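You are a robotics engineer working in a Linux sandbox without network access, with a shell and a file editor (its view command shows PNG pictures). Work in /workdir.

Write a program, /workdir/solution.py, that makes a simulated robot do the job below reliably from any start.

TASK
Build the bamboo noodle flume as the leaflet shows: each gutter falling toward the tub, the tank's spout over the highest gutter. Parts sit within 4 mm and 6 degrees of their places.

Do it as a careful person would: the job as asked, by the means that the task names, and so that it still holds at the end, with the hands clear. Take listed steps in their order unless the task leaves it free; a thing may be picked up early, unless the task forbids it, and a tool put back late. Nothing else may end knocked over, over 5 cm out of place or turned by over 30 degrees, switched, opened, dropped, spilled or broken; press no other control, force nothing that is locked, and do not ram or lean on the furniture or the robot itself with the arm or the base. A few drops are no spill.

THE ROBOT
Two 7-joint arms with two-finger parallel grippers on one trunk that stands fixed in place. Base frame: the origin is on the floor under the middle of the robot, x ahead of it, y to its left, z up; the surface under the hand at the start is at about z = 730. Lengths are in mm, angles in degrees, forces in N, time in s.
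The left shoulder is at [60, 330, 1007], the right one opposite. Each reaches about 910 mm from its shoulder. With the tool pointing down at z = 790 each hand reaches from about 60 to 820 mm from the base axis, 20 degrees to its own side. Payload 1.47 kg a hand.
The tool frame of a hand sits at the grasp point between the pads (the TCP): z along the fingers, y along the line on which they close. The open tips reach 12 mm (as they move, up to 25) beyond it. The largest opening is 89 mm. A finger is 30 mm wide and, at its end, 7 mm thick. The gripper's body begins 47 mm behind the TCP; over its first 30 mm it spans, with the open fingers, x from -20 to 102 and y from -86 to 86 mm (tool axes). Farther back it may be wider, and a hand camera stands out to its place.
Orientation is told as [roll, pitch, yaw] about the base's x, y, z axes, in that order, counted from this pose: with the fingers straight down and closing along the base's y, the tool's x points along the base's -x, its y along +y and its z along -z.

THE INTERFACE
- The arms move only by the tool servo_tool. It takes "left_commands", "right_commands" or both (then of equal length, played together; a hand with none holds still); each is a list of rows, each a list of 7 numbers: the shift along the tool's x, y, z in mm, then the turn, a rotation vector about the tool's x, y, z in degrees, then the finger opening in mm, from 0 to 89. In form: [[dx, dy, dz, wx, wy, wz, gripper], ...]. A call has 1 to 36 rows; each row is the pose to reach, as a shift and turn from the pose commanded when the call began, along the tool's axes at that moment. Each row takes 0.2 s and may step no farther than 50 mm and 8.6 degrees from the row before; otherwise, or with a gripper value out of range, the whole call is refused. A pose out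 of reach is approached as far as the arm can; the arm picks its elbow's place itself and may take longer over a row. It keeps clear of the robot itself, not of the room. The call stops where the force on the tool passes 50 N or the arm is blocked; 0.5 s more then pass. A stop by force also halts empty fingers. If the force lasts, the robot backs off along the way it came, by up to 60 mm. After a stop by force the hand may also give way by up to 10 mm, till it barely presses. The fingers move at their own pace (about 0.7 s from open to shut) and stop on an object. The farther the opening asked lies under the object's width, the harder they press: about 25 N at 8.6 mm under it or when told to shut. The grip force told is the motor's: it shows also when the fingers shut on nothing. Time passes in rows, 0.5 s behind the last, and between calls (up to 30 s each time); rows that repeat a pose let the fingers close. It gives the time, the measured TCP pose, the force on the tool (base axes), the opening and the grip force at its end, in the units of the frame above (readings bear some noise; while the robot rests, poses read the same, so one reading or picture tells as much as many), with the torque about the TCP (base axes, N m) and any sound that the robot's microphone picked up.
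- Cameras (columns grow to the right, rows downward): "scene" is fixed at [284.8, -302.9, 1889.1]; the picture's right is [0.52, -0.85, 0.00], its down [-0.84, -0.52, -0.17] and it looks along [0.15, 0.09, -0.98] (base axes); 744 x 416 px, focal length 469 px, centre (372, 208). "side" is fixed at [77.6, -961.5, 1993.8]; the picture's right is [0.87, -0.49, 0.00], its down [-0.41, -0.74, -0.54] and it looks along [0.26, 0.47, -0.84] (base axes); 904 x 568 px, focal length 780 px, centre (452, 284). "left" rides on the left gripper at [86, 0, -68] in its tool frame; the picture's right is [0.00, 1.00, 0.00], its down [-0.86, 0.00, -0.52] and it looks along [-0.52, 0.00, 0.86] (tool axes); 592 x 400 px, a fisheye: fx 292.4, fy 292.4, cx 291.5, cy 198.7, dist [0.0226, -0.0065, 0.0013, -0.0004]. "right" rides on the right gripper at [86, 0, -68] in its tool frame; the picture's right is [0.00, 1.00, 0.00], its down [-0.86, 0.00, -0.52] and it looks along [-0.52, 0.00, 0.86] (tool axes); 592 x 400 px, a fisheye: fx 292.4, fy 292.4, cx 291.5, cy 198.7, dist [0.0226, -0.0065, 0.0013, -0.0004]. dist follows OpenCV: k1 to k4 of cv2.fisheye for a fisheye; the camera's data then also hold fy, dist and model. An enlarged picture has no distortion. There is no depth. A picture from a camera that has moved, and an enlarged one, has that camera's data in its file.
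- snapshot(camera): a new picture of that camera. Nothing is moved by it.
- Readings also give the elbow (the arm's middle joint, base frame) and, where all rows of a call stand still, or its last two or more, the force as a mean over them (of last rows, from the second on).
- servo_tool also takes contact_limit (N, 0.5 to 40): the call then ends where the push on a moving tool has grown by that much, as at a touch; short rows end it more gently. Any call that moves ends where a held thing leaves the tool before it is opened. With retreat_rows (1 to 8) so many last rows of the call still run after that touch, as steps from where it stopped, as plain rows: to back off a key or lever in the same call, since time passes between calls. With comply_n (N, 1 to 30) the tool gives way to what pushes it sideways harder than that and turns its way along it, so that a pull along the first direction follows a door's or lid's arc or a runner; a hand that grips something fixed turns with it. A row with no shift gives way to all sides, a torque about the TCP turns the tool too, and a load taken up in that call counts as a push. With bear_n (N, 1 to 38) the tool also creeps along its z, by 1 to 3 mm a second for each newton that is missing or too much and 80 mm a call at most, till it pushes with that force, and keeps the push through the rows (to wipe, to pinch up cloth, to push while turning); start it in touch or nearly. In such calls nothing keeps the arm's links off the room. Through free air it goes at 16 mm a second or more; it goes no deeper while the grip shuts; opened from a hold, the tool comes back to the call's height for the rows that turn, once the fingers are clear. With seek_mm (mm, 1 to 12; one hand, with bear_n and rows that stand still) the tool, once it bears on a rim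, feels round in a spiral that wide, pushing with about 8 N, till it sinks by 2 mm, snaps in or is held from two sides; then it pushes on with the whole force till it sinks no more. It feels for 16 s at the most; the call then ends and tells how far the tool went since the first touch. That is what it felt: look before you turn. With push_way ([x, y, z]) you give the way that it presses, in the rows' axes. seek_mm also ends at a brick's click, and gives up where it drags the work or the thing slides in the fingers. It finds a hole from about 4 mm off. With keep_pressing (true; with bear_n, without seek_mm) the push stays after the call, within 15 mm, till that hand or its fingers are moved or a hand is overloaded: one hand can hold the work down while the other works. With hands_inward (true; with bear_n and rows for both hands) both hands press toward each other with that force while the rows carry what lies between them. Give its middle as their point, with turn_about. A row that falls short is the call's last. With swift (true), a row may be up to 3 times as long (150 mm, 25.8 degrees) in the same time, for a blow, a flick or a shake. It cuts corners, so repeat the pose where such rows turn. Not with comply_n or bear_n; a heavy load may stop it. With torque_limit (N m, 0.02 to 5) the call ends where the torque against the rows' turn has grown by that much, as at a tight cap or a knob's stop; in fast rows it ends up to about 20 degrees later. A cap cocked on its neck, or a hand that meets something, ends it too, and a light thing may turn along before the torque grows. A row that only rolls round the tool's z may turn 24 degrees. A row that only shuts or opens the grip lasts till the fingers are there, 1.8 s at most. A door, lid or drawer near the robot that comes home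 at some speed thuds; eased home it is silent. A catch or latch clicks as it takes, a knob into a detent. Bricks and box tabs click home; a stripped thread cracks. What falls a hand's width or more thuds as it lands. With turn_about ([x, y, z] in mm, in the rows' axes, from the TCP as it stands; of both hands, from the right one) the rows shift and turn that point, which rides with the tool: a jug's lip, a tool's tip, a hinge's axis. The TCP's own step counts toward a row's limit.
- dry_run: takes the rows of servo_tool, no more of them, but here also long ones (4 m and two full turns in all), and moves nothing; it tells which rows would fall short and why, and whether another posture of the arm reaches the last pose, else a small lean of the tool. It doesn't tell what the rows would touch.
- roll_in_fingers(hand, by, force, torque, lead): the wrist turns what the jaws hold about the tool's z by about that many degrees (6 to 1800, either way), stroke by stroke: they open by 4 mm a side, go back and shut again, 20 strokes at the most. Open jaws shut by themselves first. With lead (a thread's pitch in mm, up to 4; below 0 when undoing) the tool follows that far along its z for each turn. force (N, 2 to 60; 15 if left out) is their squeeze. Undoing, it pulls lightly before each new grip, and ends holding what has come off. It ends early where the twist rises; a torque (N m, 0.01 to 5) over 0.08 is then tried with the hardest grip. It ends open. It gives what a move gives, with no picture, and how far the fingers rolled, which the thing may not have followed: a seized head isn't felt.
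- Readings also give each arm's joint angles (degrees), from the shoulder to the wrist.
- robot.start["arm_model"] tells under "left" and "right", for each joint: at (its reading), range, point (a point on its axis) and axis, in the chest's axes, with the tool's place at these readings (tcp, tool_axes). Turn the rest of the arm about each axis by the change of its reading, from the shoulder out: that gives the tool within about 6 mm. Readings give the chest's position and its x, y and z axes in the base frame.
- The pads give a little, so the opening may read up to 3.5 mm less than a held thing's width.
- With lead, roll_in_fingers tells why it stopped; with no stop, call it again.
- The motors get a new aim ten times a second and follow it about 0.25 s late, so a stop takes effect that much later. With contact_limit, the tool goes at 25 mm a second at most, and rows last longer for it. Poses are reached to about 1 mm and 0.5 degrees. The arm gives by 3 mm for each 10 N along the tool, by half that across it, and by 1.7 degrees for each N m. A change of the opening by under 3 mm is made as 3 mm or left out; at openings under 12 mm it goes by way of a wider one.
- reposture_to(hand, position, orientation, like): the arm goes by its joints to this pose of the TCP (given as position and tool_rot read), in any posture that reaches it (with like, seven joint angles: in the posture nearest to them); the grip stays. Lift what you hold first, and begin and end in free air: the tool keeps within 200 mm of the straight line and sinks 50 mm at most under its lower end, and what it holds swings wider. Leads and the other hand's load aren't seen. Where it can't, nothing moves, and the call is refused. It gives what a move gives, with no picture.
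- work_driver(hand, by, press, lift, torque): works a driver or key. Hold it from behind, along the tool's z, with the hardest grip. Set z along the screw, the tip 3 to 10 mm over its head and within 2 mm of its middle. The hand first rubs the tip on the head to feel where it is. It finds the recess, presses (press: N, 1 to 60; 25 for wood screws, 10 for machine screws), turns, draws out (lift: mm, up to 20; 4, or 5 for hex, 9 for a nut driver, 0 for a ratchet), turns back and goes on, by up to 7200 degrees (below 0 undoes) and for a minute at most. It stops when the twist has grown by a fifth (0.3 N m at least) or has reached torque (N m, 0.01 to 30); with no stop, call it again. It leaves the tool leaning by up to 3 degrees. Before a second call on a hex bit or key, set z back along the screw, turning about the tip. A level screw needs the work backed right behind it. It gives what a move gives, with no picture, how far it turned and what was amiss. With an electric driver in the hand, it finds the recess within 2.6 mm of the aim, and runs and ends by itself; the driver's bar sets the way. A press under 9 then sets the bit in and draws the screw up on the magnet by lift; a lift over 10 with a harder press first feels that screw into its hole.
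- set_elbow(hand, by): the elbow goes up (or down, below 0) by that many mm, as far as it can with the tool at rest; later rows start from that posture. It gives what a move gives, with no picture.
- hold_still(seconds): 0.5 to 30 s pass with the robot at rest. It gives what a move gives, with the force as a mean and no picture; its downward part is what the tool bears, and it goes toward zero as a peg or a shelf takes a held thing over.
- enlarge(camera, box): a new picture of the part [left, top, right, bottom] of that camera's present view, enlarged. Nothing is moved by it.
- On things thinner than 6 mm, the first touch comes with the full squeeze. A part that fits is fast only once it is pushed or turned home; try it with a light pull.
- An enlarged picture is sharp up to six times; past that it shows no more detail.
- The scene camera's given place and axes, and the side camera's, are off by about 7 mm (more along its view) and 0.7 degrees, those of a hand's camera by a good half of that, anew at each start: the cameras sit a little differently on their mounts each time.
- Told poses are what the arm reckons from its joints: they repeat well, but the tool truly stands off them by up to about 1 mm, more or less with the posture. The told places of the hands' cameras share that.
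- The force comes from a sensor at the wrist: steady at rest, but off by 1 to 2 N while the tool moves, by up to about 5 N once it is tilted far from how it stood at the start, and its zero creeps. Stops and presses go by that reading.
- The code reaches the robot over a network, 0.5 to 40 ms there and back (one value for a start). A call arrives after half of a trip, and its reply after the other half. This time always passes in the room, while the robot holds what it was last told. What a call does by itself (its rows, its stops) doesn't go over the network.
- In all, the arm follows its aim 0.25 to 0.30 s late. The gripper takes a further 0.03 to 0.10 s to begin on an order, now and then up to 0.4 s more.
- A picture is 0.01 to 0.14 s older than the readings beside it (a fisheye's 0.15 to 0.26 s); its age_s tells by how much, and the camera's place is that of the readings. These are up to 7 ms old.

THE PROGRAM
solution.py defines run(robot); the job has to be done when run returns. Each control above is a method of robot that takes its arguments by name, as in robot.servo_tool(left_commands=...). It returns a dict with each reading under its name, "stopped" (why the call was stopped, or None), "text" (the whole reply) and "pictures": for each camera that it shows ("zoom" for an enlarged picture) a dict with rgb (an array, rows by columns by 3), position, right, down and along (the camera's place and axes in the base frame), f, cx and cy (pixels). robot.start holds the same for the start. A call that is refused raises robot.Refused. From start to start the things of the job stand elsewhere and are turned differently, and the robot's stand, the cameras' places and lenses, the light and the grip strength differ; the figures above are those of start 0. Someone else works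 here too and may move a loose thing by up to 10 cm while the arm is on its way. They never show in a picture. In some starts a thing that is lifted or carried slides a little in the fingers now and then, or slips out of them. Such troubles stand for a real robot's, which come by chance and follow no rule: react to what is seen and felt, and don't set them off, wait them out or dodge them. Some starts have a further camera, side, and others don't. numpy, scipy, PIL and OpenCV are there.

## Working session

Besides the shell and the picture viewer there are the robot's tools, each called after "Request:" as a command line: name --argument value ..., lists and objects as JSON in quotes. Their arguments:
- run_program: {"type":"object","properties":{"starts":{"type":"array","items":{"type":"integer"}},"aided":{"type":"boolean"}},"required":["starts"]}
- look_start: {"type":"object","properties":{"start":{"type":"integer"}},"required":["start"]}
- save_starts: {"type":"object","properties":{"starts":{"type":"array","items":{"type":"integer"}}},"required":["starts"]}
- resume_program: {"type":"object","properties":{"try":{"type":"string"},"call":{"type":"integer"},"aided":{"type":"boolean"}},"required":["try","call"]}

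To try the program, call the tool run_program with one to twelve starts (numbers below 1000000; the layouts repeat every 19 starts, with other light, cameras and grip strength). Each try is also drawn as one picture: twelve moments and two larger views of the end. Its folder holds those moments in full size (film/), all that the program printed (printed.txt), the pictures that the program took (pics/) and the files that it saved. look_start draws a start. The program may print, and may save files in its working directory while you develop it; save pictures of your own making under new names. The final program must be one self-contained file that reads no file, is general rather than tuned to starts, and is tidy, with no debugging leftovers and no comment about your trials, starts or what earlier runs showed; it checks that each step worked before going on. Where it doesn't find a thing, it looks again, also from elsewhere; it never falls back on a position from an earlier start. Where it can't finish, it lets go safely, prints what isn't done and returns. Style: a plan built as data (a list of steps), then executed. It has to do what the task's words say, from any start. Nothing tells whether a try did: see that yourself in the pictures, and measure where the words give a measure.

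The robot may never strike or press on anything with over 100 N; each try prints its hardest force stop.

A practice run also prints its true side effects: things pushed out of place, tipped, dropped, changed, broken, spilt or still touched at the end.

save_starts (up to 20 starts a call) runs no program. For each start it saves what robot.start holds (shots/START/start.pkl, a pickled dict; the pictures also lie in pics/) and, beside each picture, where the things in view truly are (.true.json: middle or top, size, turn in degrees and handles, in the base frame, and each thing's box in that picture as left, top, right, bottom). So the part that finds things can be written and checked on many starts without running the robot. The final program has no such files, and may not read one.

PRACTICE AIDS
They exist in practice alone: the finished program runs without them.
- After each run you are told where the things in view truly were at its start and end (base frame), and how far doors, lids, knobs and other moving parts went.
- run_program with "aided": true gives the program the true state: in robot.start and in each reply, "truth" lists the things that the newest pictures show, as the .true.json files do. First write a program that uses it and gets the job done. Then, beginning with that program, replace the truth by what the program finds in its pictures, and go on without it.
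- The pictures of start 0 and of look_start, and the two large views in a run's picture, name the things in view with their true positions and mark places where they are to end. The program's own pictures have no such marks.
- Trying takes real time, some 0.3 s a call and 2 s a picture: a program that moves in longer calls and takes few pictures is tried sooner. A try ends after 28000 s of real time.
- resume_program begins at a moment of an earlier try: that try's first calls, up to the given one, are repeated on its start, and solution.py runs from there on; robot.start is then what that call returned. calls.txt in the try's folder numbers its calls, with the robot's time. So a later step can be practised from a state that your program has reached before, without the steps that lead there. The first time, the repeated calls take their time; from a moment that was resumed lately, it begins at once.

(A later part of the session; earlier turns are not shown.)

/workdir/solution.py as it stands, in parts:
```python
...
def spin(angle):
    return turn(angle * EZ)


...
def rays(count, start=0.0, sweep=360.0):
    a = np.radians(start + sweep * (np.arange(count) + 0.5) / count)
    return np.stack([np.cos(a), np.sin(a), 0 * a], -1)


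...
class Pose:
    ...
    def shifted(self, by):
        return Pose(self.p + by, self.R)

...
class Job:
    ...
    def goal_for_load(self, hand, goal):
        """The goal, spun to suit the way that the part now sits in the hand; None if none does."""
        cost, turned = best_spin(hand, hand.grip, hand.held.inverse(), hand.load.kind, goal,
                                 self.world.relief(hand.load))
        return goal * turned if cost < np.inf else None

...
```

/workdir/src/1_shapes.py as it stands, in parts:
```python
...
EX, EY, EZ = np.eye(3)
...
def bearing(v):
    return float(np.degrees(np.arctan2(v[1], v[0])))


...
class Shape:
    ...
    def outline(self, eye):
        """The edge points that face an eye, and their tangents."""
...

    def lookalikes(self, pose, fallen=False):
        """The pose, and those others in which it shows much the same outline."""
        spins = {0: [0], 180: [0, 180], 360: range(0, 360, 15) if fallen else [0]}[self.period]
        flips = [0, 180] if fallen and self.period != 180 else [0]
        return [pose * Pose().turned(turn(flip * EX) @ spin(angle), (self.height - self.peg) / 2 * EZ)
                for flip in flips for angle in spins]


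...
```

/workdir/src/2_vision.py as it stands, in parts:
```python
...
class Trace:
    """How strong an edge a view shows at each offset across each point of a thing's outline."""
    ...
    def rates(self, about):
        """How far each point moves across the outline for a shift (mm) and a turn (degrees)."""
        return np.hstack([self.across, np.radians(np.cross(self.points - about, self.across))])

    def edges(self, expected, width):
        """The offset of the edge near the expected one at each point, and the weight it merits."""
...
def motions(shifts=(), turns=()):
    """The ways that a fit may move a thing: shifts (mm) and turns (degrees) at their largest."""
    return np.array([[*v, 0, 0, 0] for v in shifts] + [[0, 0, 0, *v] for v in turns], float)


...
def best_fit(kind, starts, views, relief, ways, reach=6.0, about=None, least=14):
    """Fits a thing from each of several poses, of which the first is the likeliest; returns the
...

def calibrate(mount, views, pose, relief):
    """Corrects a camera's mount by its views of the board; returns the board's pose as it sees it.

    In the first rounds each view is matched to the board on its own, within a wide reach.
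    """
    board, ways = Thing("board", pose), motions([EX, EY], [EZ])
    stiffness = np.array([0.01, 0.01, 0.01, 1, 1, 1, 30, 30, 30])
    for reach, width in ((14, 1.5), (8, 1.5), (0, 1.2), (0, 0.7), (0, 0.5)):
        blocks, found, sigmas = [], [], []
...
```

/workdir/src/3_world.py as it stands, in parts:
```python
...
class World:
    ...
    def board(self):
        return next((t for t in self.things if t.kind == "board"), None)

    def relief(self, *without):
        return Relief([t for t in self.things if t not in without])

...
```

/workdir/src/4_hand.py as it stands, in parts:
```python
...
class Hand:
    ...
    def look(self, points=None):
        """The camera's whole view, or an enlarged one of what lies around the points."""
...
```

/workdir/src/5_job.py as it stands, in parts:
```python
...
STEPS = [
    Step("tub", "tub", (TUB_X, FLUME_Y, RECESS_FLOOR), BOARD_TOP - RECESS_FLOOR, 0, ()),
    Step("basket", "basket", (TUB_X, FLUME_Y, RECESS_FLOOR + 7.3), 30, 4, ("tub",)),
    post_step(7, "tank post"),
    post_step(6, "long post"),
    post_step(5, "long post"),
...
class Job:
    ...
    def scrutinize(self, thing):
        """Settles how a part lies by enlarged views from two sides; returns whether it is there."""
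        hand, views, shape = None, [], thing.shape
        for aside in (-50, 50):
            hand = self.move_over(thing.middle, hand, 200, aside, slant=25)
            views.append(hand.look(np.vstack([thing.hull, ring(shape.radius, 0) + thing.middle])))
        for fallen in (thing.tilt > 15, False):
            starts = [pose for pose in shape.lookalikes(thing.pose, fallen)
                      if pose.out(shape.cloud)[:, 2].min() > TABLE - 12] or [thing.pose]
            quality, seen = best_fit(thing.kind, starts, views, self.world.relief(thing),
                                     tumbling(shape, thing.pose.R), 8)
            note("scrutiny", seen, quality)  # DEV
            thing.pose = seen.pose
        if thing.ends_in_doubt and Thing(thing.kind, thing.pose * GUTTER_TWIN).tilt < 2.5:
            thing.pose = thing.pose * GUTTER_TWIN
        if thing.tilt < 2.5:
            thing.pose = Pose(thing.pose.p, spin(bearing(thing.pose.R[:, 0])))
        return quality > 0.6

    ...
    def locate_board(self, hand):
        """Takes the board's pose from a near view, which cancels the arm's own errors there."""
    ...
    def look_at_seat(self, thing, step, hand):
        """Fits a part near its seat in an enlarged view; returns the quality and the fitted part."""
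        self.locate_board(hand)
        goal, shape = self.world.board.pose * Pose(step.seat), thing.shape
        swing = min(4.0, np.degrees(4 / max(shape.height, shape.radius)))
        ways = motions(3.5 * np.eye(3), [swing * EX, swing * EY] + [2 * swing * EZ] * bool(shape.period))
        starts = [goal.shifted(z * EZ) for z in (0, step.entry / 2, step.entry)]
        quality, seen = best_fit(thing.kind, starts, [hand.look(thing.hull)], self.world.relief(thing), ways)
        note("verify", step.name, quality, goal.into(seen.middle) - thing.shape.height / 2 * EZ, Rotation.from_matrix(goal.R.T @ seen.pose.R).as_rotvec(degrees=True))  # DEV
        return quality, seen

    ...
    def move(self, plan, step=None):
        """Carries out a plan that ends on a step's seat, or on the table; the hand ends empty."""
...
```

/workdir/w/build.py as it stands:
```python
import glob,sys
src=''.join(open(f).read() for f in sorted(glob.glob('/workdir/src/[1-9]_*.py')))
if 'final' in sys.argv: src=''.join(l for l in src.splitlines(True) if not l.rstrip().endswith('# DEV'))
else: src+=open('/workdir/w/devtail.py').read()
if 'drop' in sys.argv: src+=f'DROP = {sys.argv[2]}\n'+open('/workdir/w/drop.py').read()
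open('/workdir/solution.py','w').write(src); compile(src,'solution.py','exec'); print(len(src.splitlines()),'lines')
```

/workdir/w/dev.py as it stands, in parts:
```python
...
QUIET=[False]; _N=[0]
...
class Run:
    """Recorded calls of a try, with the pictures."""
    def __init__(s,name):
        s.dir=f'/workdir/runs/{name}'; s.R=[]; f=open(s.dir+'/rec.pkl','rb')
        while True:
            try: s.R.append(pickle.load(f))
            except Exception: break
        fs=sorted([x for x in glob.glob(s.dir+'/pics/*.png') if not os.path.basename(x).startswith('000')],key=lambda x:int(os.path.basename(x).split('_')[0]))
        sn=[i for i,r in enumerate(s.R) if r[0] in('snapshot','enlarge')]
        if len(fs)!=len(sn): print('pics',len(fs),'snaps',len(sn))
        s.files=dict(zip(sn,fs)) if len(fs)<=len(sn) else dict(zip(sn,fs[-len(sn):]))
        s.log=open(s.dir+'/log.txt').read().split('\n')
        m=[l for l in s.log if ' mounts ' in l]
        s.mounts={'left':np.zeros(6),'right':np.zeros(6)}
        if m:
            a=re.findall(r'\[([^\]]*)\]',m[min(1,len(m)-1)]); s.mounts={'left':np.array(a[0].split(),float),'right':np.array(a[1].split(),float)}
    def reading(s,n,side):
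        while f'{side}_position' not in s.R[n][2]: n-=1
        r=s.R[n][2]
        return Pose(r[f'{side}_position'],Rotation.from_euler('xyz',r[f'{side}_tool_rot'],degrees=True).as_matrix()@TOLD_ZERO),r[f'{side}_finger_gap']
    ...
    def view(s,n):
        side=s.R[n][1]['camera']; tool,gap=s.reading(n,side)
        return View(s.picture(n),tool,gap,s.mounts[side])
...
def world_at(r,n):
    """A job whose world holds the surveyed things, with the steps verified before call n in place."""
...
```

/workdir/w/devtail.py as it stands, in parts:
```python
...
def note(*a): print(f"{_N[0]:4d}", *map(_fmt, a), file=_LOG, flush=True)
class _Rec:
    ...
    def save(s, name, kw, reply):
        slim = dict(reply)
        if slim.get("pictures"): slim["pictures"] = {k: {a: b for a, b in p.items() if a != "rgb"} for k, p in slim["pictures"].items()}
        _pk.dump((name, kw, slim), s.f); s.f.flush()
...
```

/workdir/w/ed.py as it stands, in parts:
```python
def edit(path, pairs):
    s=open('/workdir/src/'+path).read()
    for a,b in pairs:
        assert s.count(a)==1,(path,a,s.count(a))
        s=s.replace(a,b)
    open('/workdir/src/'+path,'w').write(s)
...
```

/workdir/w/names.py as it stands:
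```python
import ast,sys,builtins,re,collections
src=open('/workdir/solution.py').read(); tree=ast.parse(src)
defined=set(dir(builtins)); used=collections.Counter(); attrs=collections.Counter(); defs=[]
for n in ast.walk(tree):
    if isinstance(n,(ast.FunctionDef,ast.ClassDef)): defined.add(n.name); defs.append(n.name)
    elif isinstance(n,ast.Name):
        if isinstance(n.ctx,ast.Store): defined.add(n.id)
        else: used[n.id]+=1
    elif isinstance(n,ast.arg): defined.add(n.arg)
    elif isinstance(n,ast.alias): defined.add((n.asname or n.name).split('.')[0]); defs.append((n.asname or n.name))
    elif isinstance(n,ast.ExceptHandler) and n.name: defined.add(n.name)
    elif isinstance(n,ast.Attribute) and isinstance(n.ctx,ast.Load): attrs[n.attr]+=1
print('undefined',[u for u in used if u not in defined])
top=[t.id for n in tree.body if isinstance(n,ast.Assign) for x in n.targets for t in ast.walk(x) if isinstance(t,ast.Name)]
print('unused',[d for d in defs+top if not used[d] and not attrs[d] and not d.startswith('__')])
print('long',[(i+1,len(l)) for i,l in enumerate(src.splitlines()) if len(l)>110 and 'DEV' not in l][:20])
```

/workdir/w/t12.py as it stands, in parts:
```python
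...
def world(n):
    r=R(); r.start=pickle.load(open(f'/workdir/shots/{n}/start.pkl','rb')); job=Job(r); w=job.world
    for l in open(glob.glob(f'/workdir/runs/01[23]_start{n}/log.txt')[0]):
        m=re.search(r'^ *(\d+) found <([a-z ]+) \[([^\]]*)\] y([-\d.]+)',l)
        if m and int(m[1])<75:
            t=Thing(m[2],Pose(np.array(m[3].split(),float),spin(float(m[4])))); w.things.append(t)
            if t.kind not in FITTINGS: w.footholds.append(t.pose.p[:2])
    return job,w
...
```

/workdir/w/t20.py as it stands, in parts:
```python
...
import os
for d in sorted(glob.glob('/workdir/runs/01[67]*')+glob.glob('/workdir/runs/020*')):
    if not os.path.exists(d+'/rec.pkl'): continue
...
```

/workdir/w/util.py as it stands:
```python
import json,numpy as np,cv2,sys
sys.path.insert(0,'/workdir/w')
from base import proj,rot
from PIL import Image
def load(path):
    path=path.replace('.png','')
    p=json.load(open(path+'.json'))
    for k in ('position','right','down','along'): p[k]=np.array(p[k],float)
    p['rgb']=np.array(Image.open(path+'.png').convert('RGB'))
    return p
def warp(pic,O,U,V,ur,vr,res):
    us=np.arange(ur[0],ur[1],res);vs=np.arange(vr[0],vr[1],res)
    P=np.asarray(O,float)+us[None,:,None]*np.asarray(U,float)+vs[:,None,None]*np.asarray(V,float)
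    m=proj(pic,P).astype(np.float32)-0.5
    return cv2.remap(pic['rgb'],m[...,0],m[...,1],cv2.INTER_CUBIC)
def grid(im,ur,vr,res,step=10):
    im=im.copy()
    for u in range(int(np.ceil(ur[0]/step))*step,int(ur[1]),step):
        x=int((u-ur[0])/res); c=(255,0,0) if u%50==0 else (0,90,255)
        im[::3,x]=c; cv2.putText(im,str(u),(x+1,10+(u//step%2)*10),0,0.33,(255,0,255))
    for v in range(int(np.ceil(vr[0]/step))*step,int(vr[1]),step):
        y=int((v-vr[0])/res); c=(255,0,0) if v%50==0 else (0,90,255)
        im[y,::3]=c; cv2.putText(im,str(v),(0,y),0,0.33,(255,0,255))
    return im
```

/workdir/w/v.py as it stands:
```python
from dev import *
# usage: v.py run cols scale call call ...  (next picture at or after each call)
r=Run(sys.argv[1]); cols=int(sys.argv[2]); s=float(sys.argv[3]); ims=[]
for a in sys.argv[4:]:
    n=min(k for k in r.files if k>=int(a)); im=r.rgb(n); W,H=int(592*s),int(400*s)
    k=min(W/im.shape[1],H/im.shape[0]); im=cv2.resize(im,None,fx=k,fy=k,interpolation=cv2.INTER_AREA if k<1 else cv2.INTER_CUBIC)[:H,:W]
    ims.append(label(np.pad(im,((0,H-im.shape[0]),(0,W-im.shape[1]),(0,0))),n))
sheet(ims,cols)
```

```bash
cd /workdir/w; python3 - <<'E'
from ed import edit
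edit('../src/5_job.py',[('RECESS_FLOOR + 7.3), 30, 4,','RECESS_FLOOR + 8.3), 29, 3,')])
E
cat > skew.py <<'E'


_set_down, _skewed = Job.set_down, set()


def _skew(self, hand, goal, entry=0.0, drop=0.0, on_board=False):
    kind = hand.load.kind
    if on_board and kind not in _skewed and kind in ("tank", "basket"):
        _skewed.add(kind)
        goal = goal * Pose(R=spin(9)) if kind == "tank" else goal.shifted([4.0, -3.0, 0])
        note("SKEW", kind)
    return _set_down(self, hand, goal, entry, drop, on_board)


Job.set_down = _skew
E
cd ..; grep -n "8.3" src/5_job.py; python3 w/build.py; cat w/skew.py >> solution.py; tail -50 w/devtail.py
```

```text
29:    Step("basket", "basket", (TUB_X, FLUME_Y, RECESS_FLOOR + 8.3), 29, 3, ("tub",)),
2058 lines


import pickle as _pk, time as _tm, traceback as _tb
_LOG = open("log.txt", "w")
_N = [0]
def _fmt(x):
    if isinstance(x, Thing): return f"<{x.kind} {_fmt(x.pose.p)} y{bearing(x.pose.R[:,0]):.1f} t{angle_between(x.pose.R[:,2],EZ):.0f}>"
    if isinstance(x, Pose):
        a = Rotation.from_matrix(x.R @ FINGERS_DOWN).as_euler("ZXY", degrees=True)
        return f"({x.p[0]:.0f},{x.p[1]:.0f},{x.p[2]:.0f} h{a[0]:.0f} l{-a[2]:.0f} r{a[1]:.0f})"
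    if isinstance(x, np.ndarray): return "[" + " ".join(f"{v:.1f}" for v in x) + "]"
    if isinstance(x, (float, np.floating)): return f"{x:.2f}"
    return str(x)
def note(*a): print(f"{_N[0]:4d}", *map(_fmt, a), file=_LOG, flush=True)
class _Rec:
    def __init__(s, r):
        s.r = r; s.start = r.start; s.Refused = r.Refused; s.f = open("rec.pkl", "wb"); s.save("start", {}, r.start)
    def save(s, name, kw, reply):
        slim = dict(reply)
        if slim.get("pictures"): slim["pictures"] = {k: {a: b for a, b in p.items() if a != "rgb"} for k, p in slim["pictures"].items()}
        _pk.dump((name, kw, slim), s.f); s.f.flush()
    def __getattr__(s, name):
        def call(**kw):
            _N[0] += 1
            try: reply = getattr(s.r, name)(**kw)
            except s.Refused as e:
                note("REFUSED", name, e); s.save(name, kw, {"refused": str(e)}); raise
            s.save(name, kw, reply)
            extra = [l for l in reply["text"].split("\n") if not l.startswith(("left_", "right_", "chest", "clock", "left joints", "right joints", "stops so far"))]
            if name != "snapshot" and extra and (name != "hold_still" or len(extra) > 1): note("  robot:", " | ".join(extra)[:230])
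            return reply
        return call
_run = run
def run(robot):
    t = _tm.time(); c = _tm.process_time()
    try: _run(_Rec(robot))
    except Exception:
        note(_tb.format_exc()); print(_tb.format_exc()[-400:])
    note("real", _tm.time() - t, "cpu", _tm.process_time() - c)
```

Request:
run_program --starts '[74,75]' --aided true

```text
start 74: the program ran to its end; ended at 968 s after 758 calls; force stops 0; side effects: none; picture: runs/021_start74/film.png
truly, at the start (base frame, mm): flume board middle [530.0, -241.0, 740.0], turned -89.0 degrees; tank post middle [400.0, -82.0, 817.0], turned -90.0 degrees; long post middle [400.0, -362.0, 801.0], turned -90.0 degrees; long post middle [400.0, -194.0, 801.0], turned -90.0 degrees; medium post middle [647.0, -543.0, 778.0], turned -114.0 degrees; medium post middle [400.0, -250.0, 785.0], turned -90.0 degrees; short post middle [652.0, -173.0, 762.0], turned 91.0 degrees; short post middle [400.0, -306.0, 769.0], turned -90.0 degrees; bamboo gutter middle [333.0, 3.0, 752.0], turned 94.0 degrees; bamboo gutter middle [333.0, -203.0, 752.0], turned 88.0 degrees; bamboo gutter middle [308.0, -398.0, 752.0], turned -99.0 degrees; bamboo tank middle [683.0, 178.0, 770.0], turned -91.0 degrees; tank lid middle [531.0, 145.0, 743.0], turned -178.0 degrees; noodle tub middle [676.0, -638.0, 749.0], turned 93.0 degrees; straining basket middle [477.0, -648.0, 752.0], turned -177.0 degrees; dipping cup middle [340.0, 139.0, 758.0], turned 102.0 degrees
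truly, at the end (base frame, mm): flume board middle [530.0, -241.0, 740.0], turned -89.0 degrees; tank post middle [550.0, 35.0, 817.0], turned -69.0 degrees; long post middle [551.0, -120.0, 801.0], turned -59.0 degrees; long post middle [550.0, -40.0, 801.0], turned -79.0 degrees; medium post middle [552.0, -180.0, 785.0], turned -23.0 degrees; medium post middle [552.0, -261.0, 785.0], turned -129.0 degrees; short post middle [554.0, -320.0, 769.0], turned 122.0 degrees; short post middle [555.0, -399.0, 769.0], turned -169.0 degrees; bamboo gutter middle [555.0, -359.0, 812.0], turned -89.0 degrees; bamboo gutter middle [550.0, -79.0, 876.0], turned -89.0 degrees; bamboo gutter middle [553.0, -219.0, 844.0], turned -89.0 degrees; bamboo tank middle [552.0, 20.0, 926.0], turned -80.0 degrees; tank lid middle [549.0, 34.0, 972.0], turned -167.0 degrees; noodle tub middle [556.0, -481.0, 762.0], turned 115.0 degrees; straining basket middle [557.0, -480.0, 772.0], turned -153.0 degrees; dipping cup middle [485.0, -150.0, 771.0], turned 38.0 degrees
basket: the basket isn't in its place
The flume is built.

start 75: the program ran to its end; ended at 1100 s after 811 calls; force stops 0; side effects: none; picture: runs/021_start75/film.png
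truly, at the start (base frame, mm): flume board middle [546.0, -143.0, 740.0], turned -87.0 degrees; tank post middle [400.0, -45.0, 817.0], turned -90.0 degrees; long post middle [399.0, -325.0, 801.0], turned -90.0 degrees; long post middle [399.0, -157.0, 801.0], turned -90.0 degrees; medium post middle [398.0, -381.0, 785.0], turned -90.0 degrees; medium post middle [399.0, -213.0, 785.0], turned -90.0 degrees; short post middle [383.0, 180.0, 762.0], turned 31.0 degrees; short post middle [252.0, -255.0, 762.0], turned 119.0 degrees; bamboo gutter middle [311.0, -8.0, 752.0], turned -89.0 degrees; bamboo gutter middle [320.0, -199.0, 752.0], turned -90.0 degrees; bamboo gutter middle [301.0, -423.0, 752.0], turned -83.0 degrees; bamboo tank middle [469.0, 244.0, 770.0], turned 115.0 degrees; tank lid middle [398.0, 87.0, 743.0], turned -85.0 degrees; noodle tub middle [684.0, -614.0, 749.0], turned 133.0 degrees; straining basket middle [468.0, -622.0, 752.0], turned -122.0 degrees; dipping cup middle [353.0, 254.0, 758.0], turned 19.0 degrees
truly, at the end (base frame, mm): flume board middle [546.0, -143.0, 740.0], turned -87.0 degrees; tank post middle [556.0, 133.0, 817.0], turned -57.0 degrees; long post middle [564.0, -21.0, 801.0], turned -128.0 degrees; long post middle [560.0, 59.0, 801.0], turned -78.0 degrees; medium post middle [570.0, -161.0, 785.0], turned -58.0 degrees; medium post middle [567.0, -81.0, 785.0], turned -98.0 degrees; short post middle [573.0, -221.0, 769.0], turned 47.0 degrees; short post middle [576.0, -300.0, 769.0], turned 21.0 degrees; bamboo gutter middle [574.0, -259.0, 812.0], turned -88.0 degrees; bamboo gutter middle [562.0, 19.0, 876.0], turned -87.0 degrees; bamboo gutter middle [568.0, -120.0, 844.0], turned -87.0 degrees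; bamboo tank middle [559.0, 119.0, 926.0], turned -78.0 degrees; tank lid middle [557.0, 134.0, 972.0], turned -63.0 degrees; noodle tub middle [581.0, -382.0, 762.0], turned 145.0 degrees; straining basket middle [580.0, -381.0, 772.0], turned -161.0 degrees; dipping cup middle [497.0, -54.0, 771.0], turned -50.0 degrees
basket: the basket isn't in its place
post 2: the short post slipped out of the fingers
The flume is built.
```

```bash
cd /workdir; for r in 021_start74 021_start75; do echo == $r; grep -v "robot:" runs/$r/log.txt | grep -A9 "SKEW" | cut -c1-160; done
```

```text
== 021_start74
 126 SKEW basket
 130 load basket 1.00 foot [-0.3 0.3 -0.2] rot [0.3 -0.1 0.1] 5.90
 131 board 1.00 [0.2 -0.1 0.4]
 133 lowered basket -0.02 [-0.1 0.4] (0, 0)
 135 load basket 0.94 foot [-0.4 -0.4 -0.0] rot [-0.1 -0.1 0.1] 5.90
 139 board 0.99 [-0.2 0.0 0.1]
 140 verify basket 0.96 [1.8 3.6 0.3] [0.1 0.0 0.0]
 146 board 1.00 [-0.1 0.4 0.0]
 147 verify basket 1.00 [1.8 3.6 0.5] [0.2 1.0 -0.0]
 150 board 1.00 [0.1 -0.2 -0.3]
--
 587 SKEW tank
 591 load tank 0.99 foot [0.2 -0.2 -0.1] rot [-0.1 0.0 -0.1] 52.10
 592 board 0.97 [0.6 1.1 0.5]
 594 lowered tank 0.84 [0.0 -0.5] (0, 0)
 596 load tank 0.99 foot [-0.1 0.1 -0.2] rot [0.1 -0.0 0.2] 52.10
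 600 board 0.91 [-0.1 0.2 0.3]
 601 verify tank 0.92 [0.2 -0.0 0.6] [-0.0 0.1 -2.0]
 608 confirm <lid [530.5 145.5 729.2] y0.0 t0> 1.00 [-0.4 -0.7 -0.8]
 608 plan lid left 0.25 True (531,146,768 h-40 l-0 r0) (549,35,998 h-29 l-0 r0) lid
 614 confirm <lid [530.3 145.8 729.7] y0.0 t0> 0.97 [-0.2 0.3 0.5]
== 021_start75
 127 SKEW basket
 131 load basket 1.00 foot [0.0 -0.2 -0.1] rot [0.1 -0.0 -0.0] 6.00
 132 board 0.99 [-0.2 -0.0 0.2]
 134 lowered basket 0.35 [0.7 0.2] (0, 0)
 136 load basket 1.00 foot [0.4 0.3 0.1] rot [0.1 0.2 -0.1] 6.00
 140 board 0.99 [0.1 -0.0 0.3]
 141 verify basket 0.97 [1.7 5.0 1.0] [0.1 0.2 0.0]
 147 board 0.99 [0.0 0.1 0.2]
 148 verify basket 1.00 [2.4 4.1 0.8] [-1.5 -0.7 -0.0]
 151 board 1.00 [-0.1 0.3 -0.0]
--
 633 SKEW tank
 638 load tank 0.98 foot [0.5 1.7 0.1] rot [0.2 0.1 -0.0] 54.00
 639 board 1.00 [-0.4 -0.4 -0.1]
 642 lowered tank 0.29 [-0.2 -0.2] (0, 0)
 644 load tank 0.98 foot [0.1 -0.3 -0.0] rot [0.0 0.0 0.0] 54.00
 648 board 0.99 [0.3 0.1 -0.1]
 649 verify tank 1.00 [-0.1 -0.1 0.5] [-0.1 0.1 0.0]
 656 confirm <lid [397.2 87.9 729.5] y0.0 t0> 1.00 [-0.1 -0.2 -0.5]
 656 plan lid left 0.11 True (397,88,769 h-40 l-0 r0) (555,134,998 h-17 l-0 r0) lid
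 660 confirm <lid [397.1 88.1 729.6] y0.0 t0> 0.98 [-0.1 0.2 0.1]
```

```bash
cd /workdir/w; sed -n 60,140p dev.py; python3 v.py 021_start75 3 0.7 638 644 649 >/dev/null; cp m1.png m2.png; python3 v.py 021_start74 3 0.7 591 596 601 > /dev/null; python3 -c "
from PIL import Image; import numpy as np
Image.fromarray(np.vstack([np.array(Image.open(f)) for f in ('m1.png','m2.png')])).save('m1.png')"
```

```text
        return Pose(r[f'{side}_position'],Rotation.from_euler('xyz',r[f'{side}_tool_rot'],degrees=True).as_matrix()@TOLD_ZERO),r[f'{side}_finger_gap']
    def rgb(s,n): return np.array(Image.open(s.files[n]).convert('RGB'))
    def picture(s,n):
        p=dict(next(iter(s.R[n][2]['pictures'].values()))); p['rgb']=s.rgb(n); return p
    def view(s,n):
        side=s.R[n][1]['camera']; tool,gap=s.reading(n,side)
        return View(s.picture(n),tool,gap,s.mounts[side])
def label(im,text):
    im=np.ascontiguousarray(im); cv2.putText(im,str(text),(4,16),0,0.55,(255,255,0),1,cv2.LINE_AA); return im
def draw(v,things,s=1,relief=None,col=(255,0,255)):
    im=v.picture['rgb'].copy() if s==1 else cv2.resize(v.picture['rgb'],None,fx=s,fy=s,interpolation=cv2.INTER_CUBIC)
    for t in things:
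        tr=Trace(v,t,relief or Relief([]),3)
        for u in (v.project(tr.points)+.5)*s-.5: cv2.circle(im,(int(u[0]*16),int(u[1]*16)),22,col,-1,cv2.LINE_AA,4)
    return im
def held_at(r,n):
    """Nominal held pose from the HELD note before call n."""
    l=[l for l in r.log if ' HELD ' in l and int(l.split()[0])<=n][-1]; a=re.findall(r'\[([^\]]*)\]',l)
    return Pose(np.array(a[0].split(),float),turn(np.array(a[1].split(),float)))

class _R: pass
def world_at(r,n):
    """A job whose world holds the surveyed things, with the steps verified before call n in place."""
    rb=_R(); rb.start=r.R[0][2]; job=Job(rb); w=job.world; first=min(int(l.split()[0]) for l in r.log if ' plan ' in l)
    for l in r.log:
        m=re.search(r'^ *(\d+) found <([a-z ]+) \[([^\]]*)\] y([-\d.]+)',l)
        if m and int(m[1])<first-3:
            t=Thing(m[2],Pose(np.array(m[3].split(),float),spin(float(m[4])))); w.things.append(t)
            if t.kind not in FITTINGS: w.footholds.append(t.pose.p[:2])
    m=re.search(r'<board \[([^\]]*)\] y([-\d.]+)',[l for l in r.log if ' mounts ' in l][-1]); w.board.pose=Pose(np.array(m[1].split(),float),spin(float(m[2])))
    for s in STEPS:
        if any(f' verify {s.name} ' in l and int(l.split()[0])<n for l in r.log):
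            pl=[l for l in r.log if f' plan {s.name} ' in l][0]; p=np.array(re.search(r'\(([-\d,]+) ',pl)[1].split(','),float)
            t=min(w.loose(s.kind),key=lambda t:np.linalg.norm(t.middle-p)); t.seat=Pose(s.seat); t.pose=w.board.pose*t.seat; job.done[s.name]=t
    for h in job.hands: h.mount[:]=r.mounts[h.side]
    return job
```

View /workdir/w/m1.png

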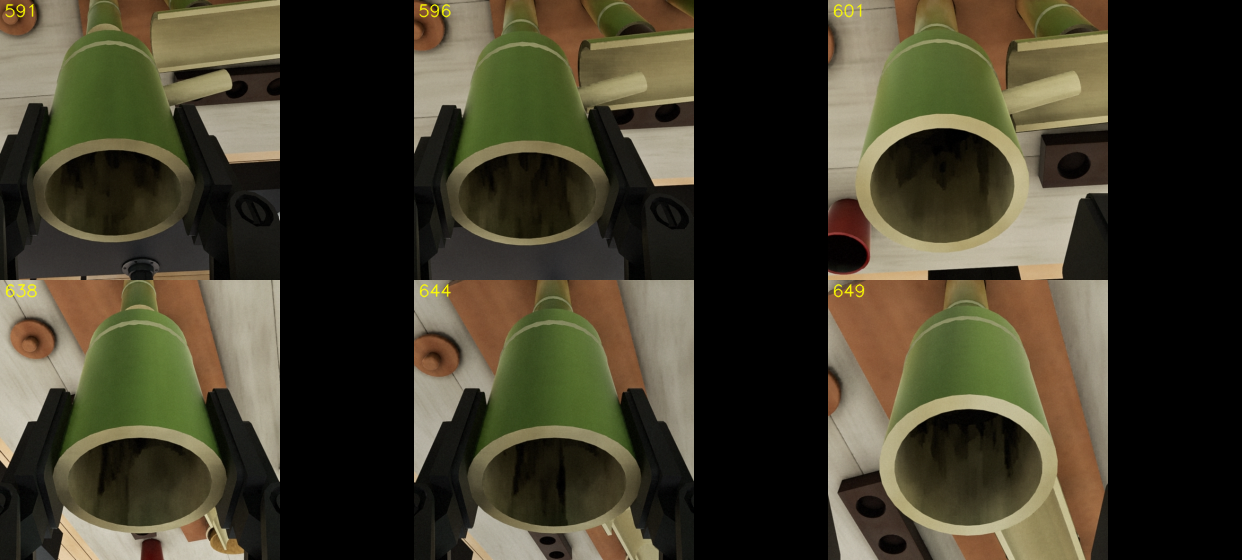

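```bash
cd /workdir/w; cat > t21.py <<'E'
from dev import *
QUIET[0]=True
def spin_support(thing, view, relief):
    trace = Trace(view, thing, relief, 3.5)
    telling = np.abs(trace.rates(thing.middle)[:, 3:] @ thing.pose.R[:, 2]) > 0.3
    offsets, weights = trace.edges(0.0, 0.5)
    return telling.sum(), (weights * (np.abs(offsets) < 0.8))[telling].sum()
step=[s for s in STEPS if s.name=='tank'][0]
for d in sorted(glob.glob('/workdir/runs/01[67]*')+glob.glob('/workdir/runs/02[01]*')):
    if not os.path.exists(d+'/rec.pkl'): continue
    try: r=Run(os.path.basename(d))
    except Exception as e: continue
    for l in r.log:
        m=re.match(r'\s*(\d+) verify tank (\S+) \[.*\] \[(.*)\]',l)
        if not m: continue
        n=int(m[1])
        try: job=world_at(r,n+1)
        except Exception as e: print(d,e); continue
        w=job.world; thing=job.done['tank']; hand=[h for h in job.hands if h.side==r.R[n][1]['camera']][0]
        hand.tool,hand.gap=r.reading(n,hand.side); hand.look=lambda pts=None: r.view(n-1)
        job.locate_board(hand)
        goal=w.board.pose*Pose(step.seat); v=r.view(n); rel=w.relief(thing); shape=thing.shape
        swing = min(4.0, np.degrees(4 / max(shape.height, shape.radius)))
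        ways = motions(3.5 * np.eye(3), [swing * EX, swing * EY] + [2 * swing * EZ])
        t0=time.time()
        starts=[goal.shifted(z*EZ) for z in (0,5.5,11)]+[goal*Pose(R=spin(a)) for a in range(8,360,8)]
        q,seen=best_fit('tank',starts,[v],rel,ways)
        print(os.path.basename(d),'old',m[2],m[3].split()[-1],'new %.2f %.1f'%(q,bearing(goal.R.T@seen.pose.R[:,0])),'support %d %.1f'%spin_support(seen,v,rel),'t %.1f'%(time.time()-t0),flush=True)
E
OMP_NUM_THREADS=1 python3 t21.py 2>&1 | grep -v "^pics" | cut -c1-200
```

```text
016_start48 old 0.98 0.0 new 0.98 -0.0 support 0 0.0 t 1.1
016_start49 old 0.99 0.3 new 0.99 0.5 support 18 18.0 t 1.1
016_start51 old 0.99 0.1 new 0.99 0.1 support 22 22.0 t 1.1
016_start54 old 0.99 -0.5 new 0.99 -0.5 support 21 21.0 t 1.2
016_start56 old 0.98 -4.3 new 0.98 -4.4 support 12 10.9 t 0.7
017_start52 old 0.99 0.1 new 0.99 0.1 support 18 18.0 t 1.1
017_start57 old 0.97 -0.0 new 0.97 -0.0 support 22 19.9 t 1.2
017_start58 old 0.99 -0.3 new 0.99 -0.3 support 22 22.0 t 1.1
017_start59 old 1.00 0.5 new 1.00 0.5 support 22 22.0 t 0.9
017_start60 old 0.98 0.1 new 0.98 0.1 support 16 14.5 t 1.1
020_start62 old 0.98 -0.1 new 0.98 -0.1 support 18 18.0 t 1.1
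020_start64 old 0.98 0.2 new 0.98 0.3 support 20 16.7 t 1.1
020_start65 old 0.99 -0.1 new 0.98 0.1 support 18 18.0 t 1.2
020_start67 old 0.99 0.0 new 0.99 0.0 support 0 0.0 t 1.1
020_start71 old 1.00 -0.1 new 1.00 -0.1 support 18 18.0 t 1.1
020_start72 old 0.97 0.1 new 0.97 0.0 support 17 14.1 t 0.7
020_start73 old 0.99 4.0 new 0.99 4.0 support 20 20.0 t 1.2
021_start74 old 0.92 -2.0 new 0.99 9.2 support 23 23.0 t 1.3
021_start75 old 1.00 0.0 new 1.00 0.0 support 0 0.0 t 1.2
```

```bash
cd /workdir/w; python3 - <<'E'
from ed import edit
edit('../src/2_vision.py',[('''def calibrate(mount, views, pose, relief):''','''def shows_spin(thing, view, relief):
    """Whether a view has edges at enough of those points of an outline that a spin would move."""
    trace = Trace(view, thing, relief, 3.5)
    telling = np.abs(trace.rates(thing.middle)[:, 3:] @ thing.pose.R[:, 2]) > 0.3
    offsets, weights = trace.edges(0.0, 0.5)
    return weights[telling & (np.abs(offsets) < 0.8)].sum() > 7


def calibrate(mount, views, pose, relief):''')])
edit('../src/5_job.py',[('''        """Fits a part near its seat in an enlarged view; returns the quality and the fitted part."""
''','''        """Fits a part near its seat in an enlarged view; returns the quality and the fitted part.
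        A view of the tank counts only if it shows the spout, whichever way that points."""
'''),
('''        quality, seen = best_fit(thing.kind, starts, [hand.look(thing.hull)], self.world.relief(thing), ways)
''','''        if thing.kind == "tank":
            starts += [goal * Pose(R=spin(angle)) for angle in range(8, 360, 8)]
        view, relief = hand.look(thing.hull), self.world.relief(thing)
        quality, seen = best_fit(thing.kind, starts, [view], relief, ways)
        if thing.kind == "tank" and not shows_spin(seen, view, relief):
            quality = 0.0
'''),
('''        for fallen in (thing.tilt > 15, False):
            starts = [pose for pose in shape.lookalikes(thing.pose, fallen)
''','''        for any_way in (thing.tilt > 15 or thing.kind == "tank", False):
            starts = [pose for pose in shape.lookalikes(thing.pose, any_way)
''')])
edit('../src/1_shapes.py',[('''    def lookalikes(self, pose, fallen=False):
        """The pose, and those others in which it shows much the same outline."""
        spins = {0: [0], 180: [0, 180], 360: range(0, 360, 15) if fallen else [0]}[self.period]
        flips = [0, 180] if fallen and self.period != 180 else [0]
''','''    def lookalikes(self, pose, any_way=False):
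        """The pose, and those others in which it shows much the same outline; with any_way also
        those in which it is upside down or has its spout elsewhere."""
        spins = {0: [0], 180: [0, 180], 360: range(0, 360, 12) if any_way else [0]}[self.period]
        flips = [0, 180] if any_way and self.period != 180 else [0]
''')])
E
cd ..; grep -n "lookalikes" src/*.py; grep -A12 "verify basket" runs/021_start75/log.txt | grep -v "robot:" | cut -c1-150 | sed -n 1,36p
```

```text
src/1_shapes.py:217:    def lookalikes(self, pose, any_way=False):
src/3_world.py:93:            starts = [other for start in starts for other in shape.lookalikes(start)]
src/5_job.py:149:            starts = [pose for pose in shape.lookalikes(thing.pose, any_way)
src/5_job.py:217:        starts = thing.shape.lookalikes(thing.pose)
 141 verify basket 0.97 [1.7 5.0 1.0] [0.1 0.2 0.0]
 147 board 0.99 [0.0 0.1 0.2]
 148 verify basket 1.00 [2.4 4.1 0.8] [-1.5 -0.7 -0.0]
 151 board 1.00 [-0.1 0.3 -0.0]
 152 verify basket 1.00 [2.4 4.8 0.2] [-0.1 0.1 -0.0]
 157 board 1.00 [-0.1 -0.3 0.3]
 158 verify basket 1.00 [1.9 4.7 0.1] [-0.4 0.1 0.0]
 164 scrutiny <basket [584.8 -383.3 751.9] y-87.4 t0> 1.00
 164 scrutiny <basket [584.8 -383.3 751.9] y-87.4 t0> 1.00
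 164 TROUBLE basket the basket isn't in its place
 170 confirm <basket [584.7 -383.0 751.0] y-87.4 t0> 1.00 [-0.1 0.3 -0.9]
 170 plan basket right 2.76 True (629,-408,810 h63 l10 r19) (571,-432,813 h-7 l10 r19) basket
 176 confirm <basket [585.0 -383.4 751.6] y-87.4 t0> 1.00 [0.3 -0.4 0.6]
 182 gap 5.20 [0.2 -0.3 0.3]
--
 199 verify basket 0.98 [0.7 -0.3 0.3] [0.0 1.1 0.0]
 207 confirm <tank post [399.2 -44.1 737.4] y0.0 t0> 0.95 [-0.4 0.1 0.4]
 207 plan post 7 left 0.04 True (399,-44,878 h-50 l-0 r0) (556,133,878 h-17 l-0 r0) tank post
 212 confirm <tank post [399.2 -44.2 737.3] y0.0 t0> 0.96 [0.0 -0.0 -0.1]
 215 gap 28.00 [-0.2 -0.3 -0.1]
 218 load tank post 0.96 foot [-0.3 1.0 0.4] rot [0.3 -0.1 -0.0] 28.00
 223 load tank post 0.99 foot [0.4 0.2 -0.1] rot [-0.0 0.0 0.0] 28.00
 224 board 1.00 [-0.5 0.8 0.2]
--
 808 verify basket 1.00 [0.4 -0.6 0.1] [-0.1 -0.1 0.0]
 811 real 990.75 cpu 72.76
```

```bash
cd /workdir/w; cat > skew.py <<'E'


_set_down, _skewed = Job.set_down, set()


def _skew(self, hand, goal, entry=0.0, drop=0.0, on_board=False):
    kind = hand.load.kind
    rng = np.random.default_rng(int(abs(goal.p[0] * 1000)))
    d = rays(12)[rng.integers(12)]
    if on_board and kind not in _skewed and kind in ("tank", "lid", "cup", "tub", "gutter", "medium post"):
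        if kind == "gutter" and rng.random() < 0.5:
            return _set_down(self, hand, goal, entry, drop, on_board)
        _skewed.add(kind)
        if kind == "tank":
            what = rng.choice([7, -7, 10, -12, 20, -30])
            goal = goal * Pose(R=spin(what))
        elif kind == "gutter":
            what = "reversed"
            other = self.goal_for_load(hand, goal * Pose(R=spin(180)))
            if other is None:
                _skewed.remove(kind)
                return _set_down(self, hand, goal, entry, drop, on_board)
            goal = other
        elif kind == "medium post":
            what = self.world.board.pose.R @ [0, 30, 13]
            goal, entry = goal.shifted(what), 0
        else:
            what = d * rng.choice([4.5, 7]) + 7 * EZ
            goal, entry = goal.shifted(what), 0
        note("SKEW", kind, what)
    return _set_down(self, hand, goal, entry, drop, on_board)


Job.set_down = _skew
E
cd ..; python3 w/build.py; cat w/skew.py >> solution.py; python3 w/names.py | head
```

```text
2073 lines
undefined []
unused []
long [(2041, 135), (2051, 116), (2054, 136), (2063, 164), (2064, 131)]
```

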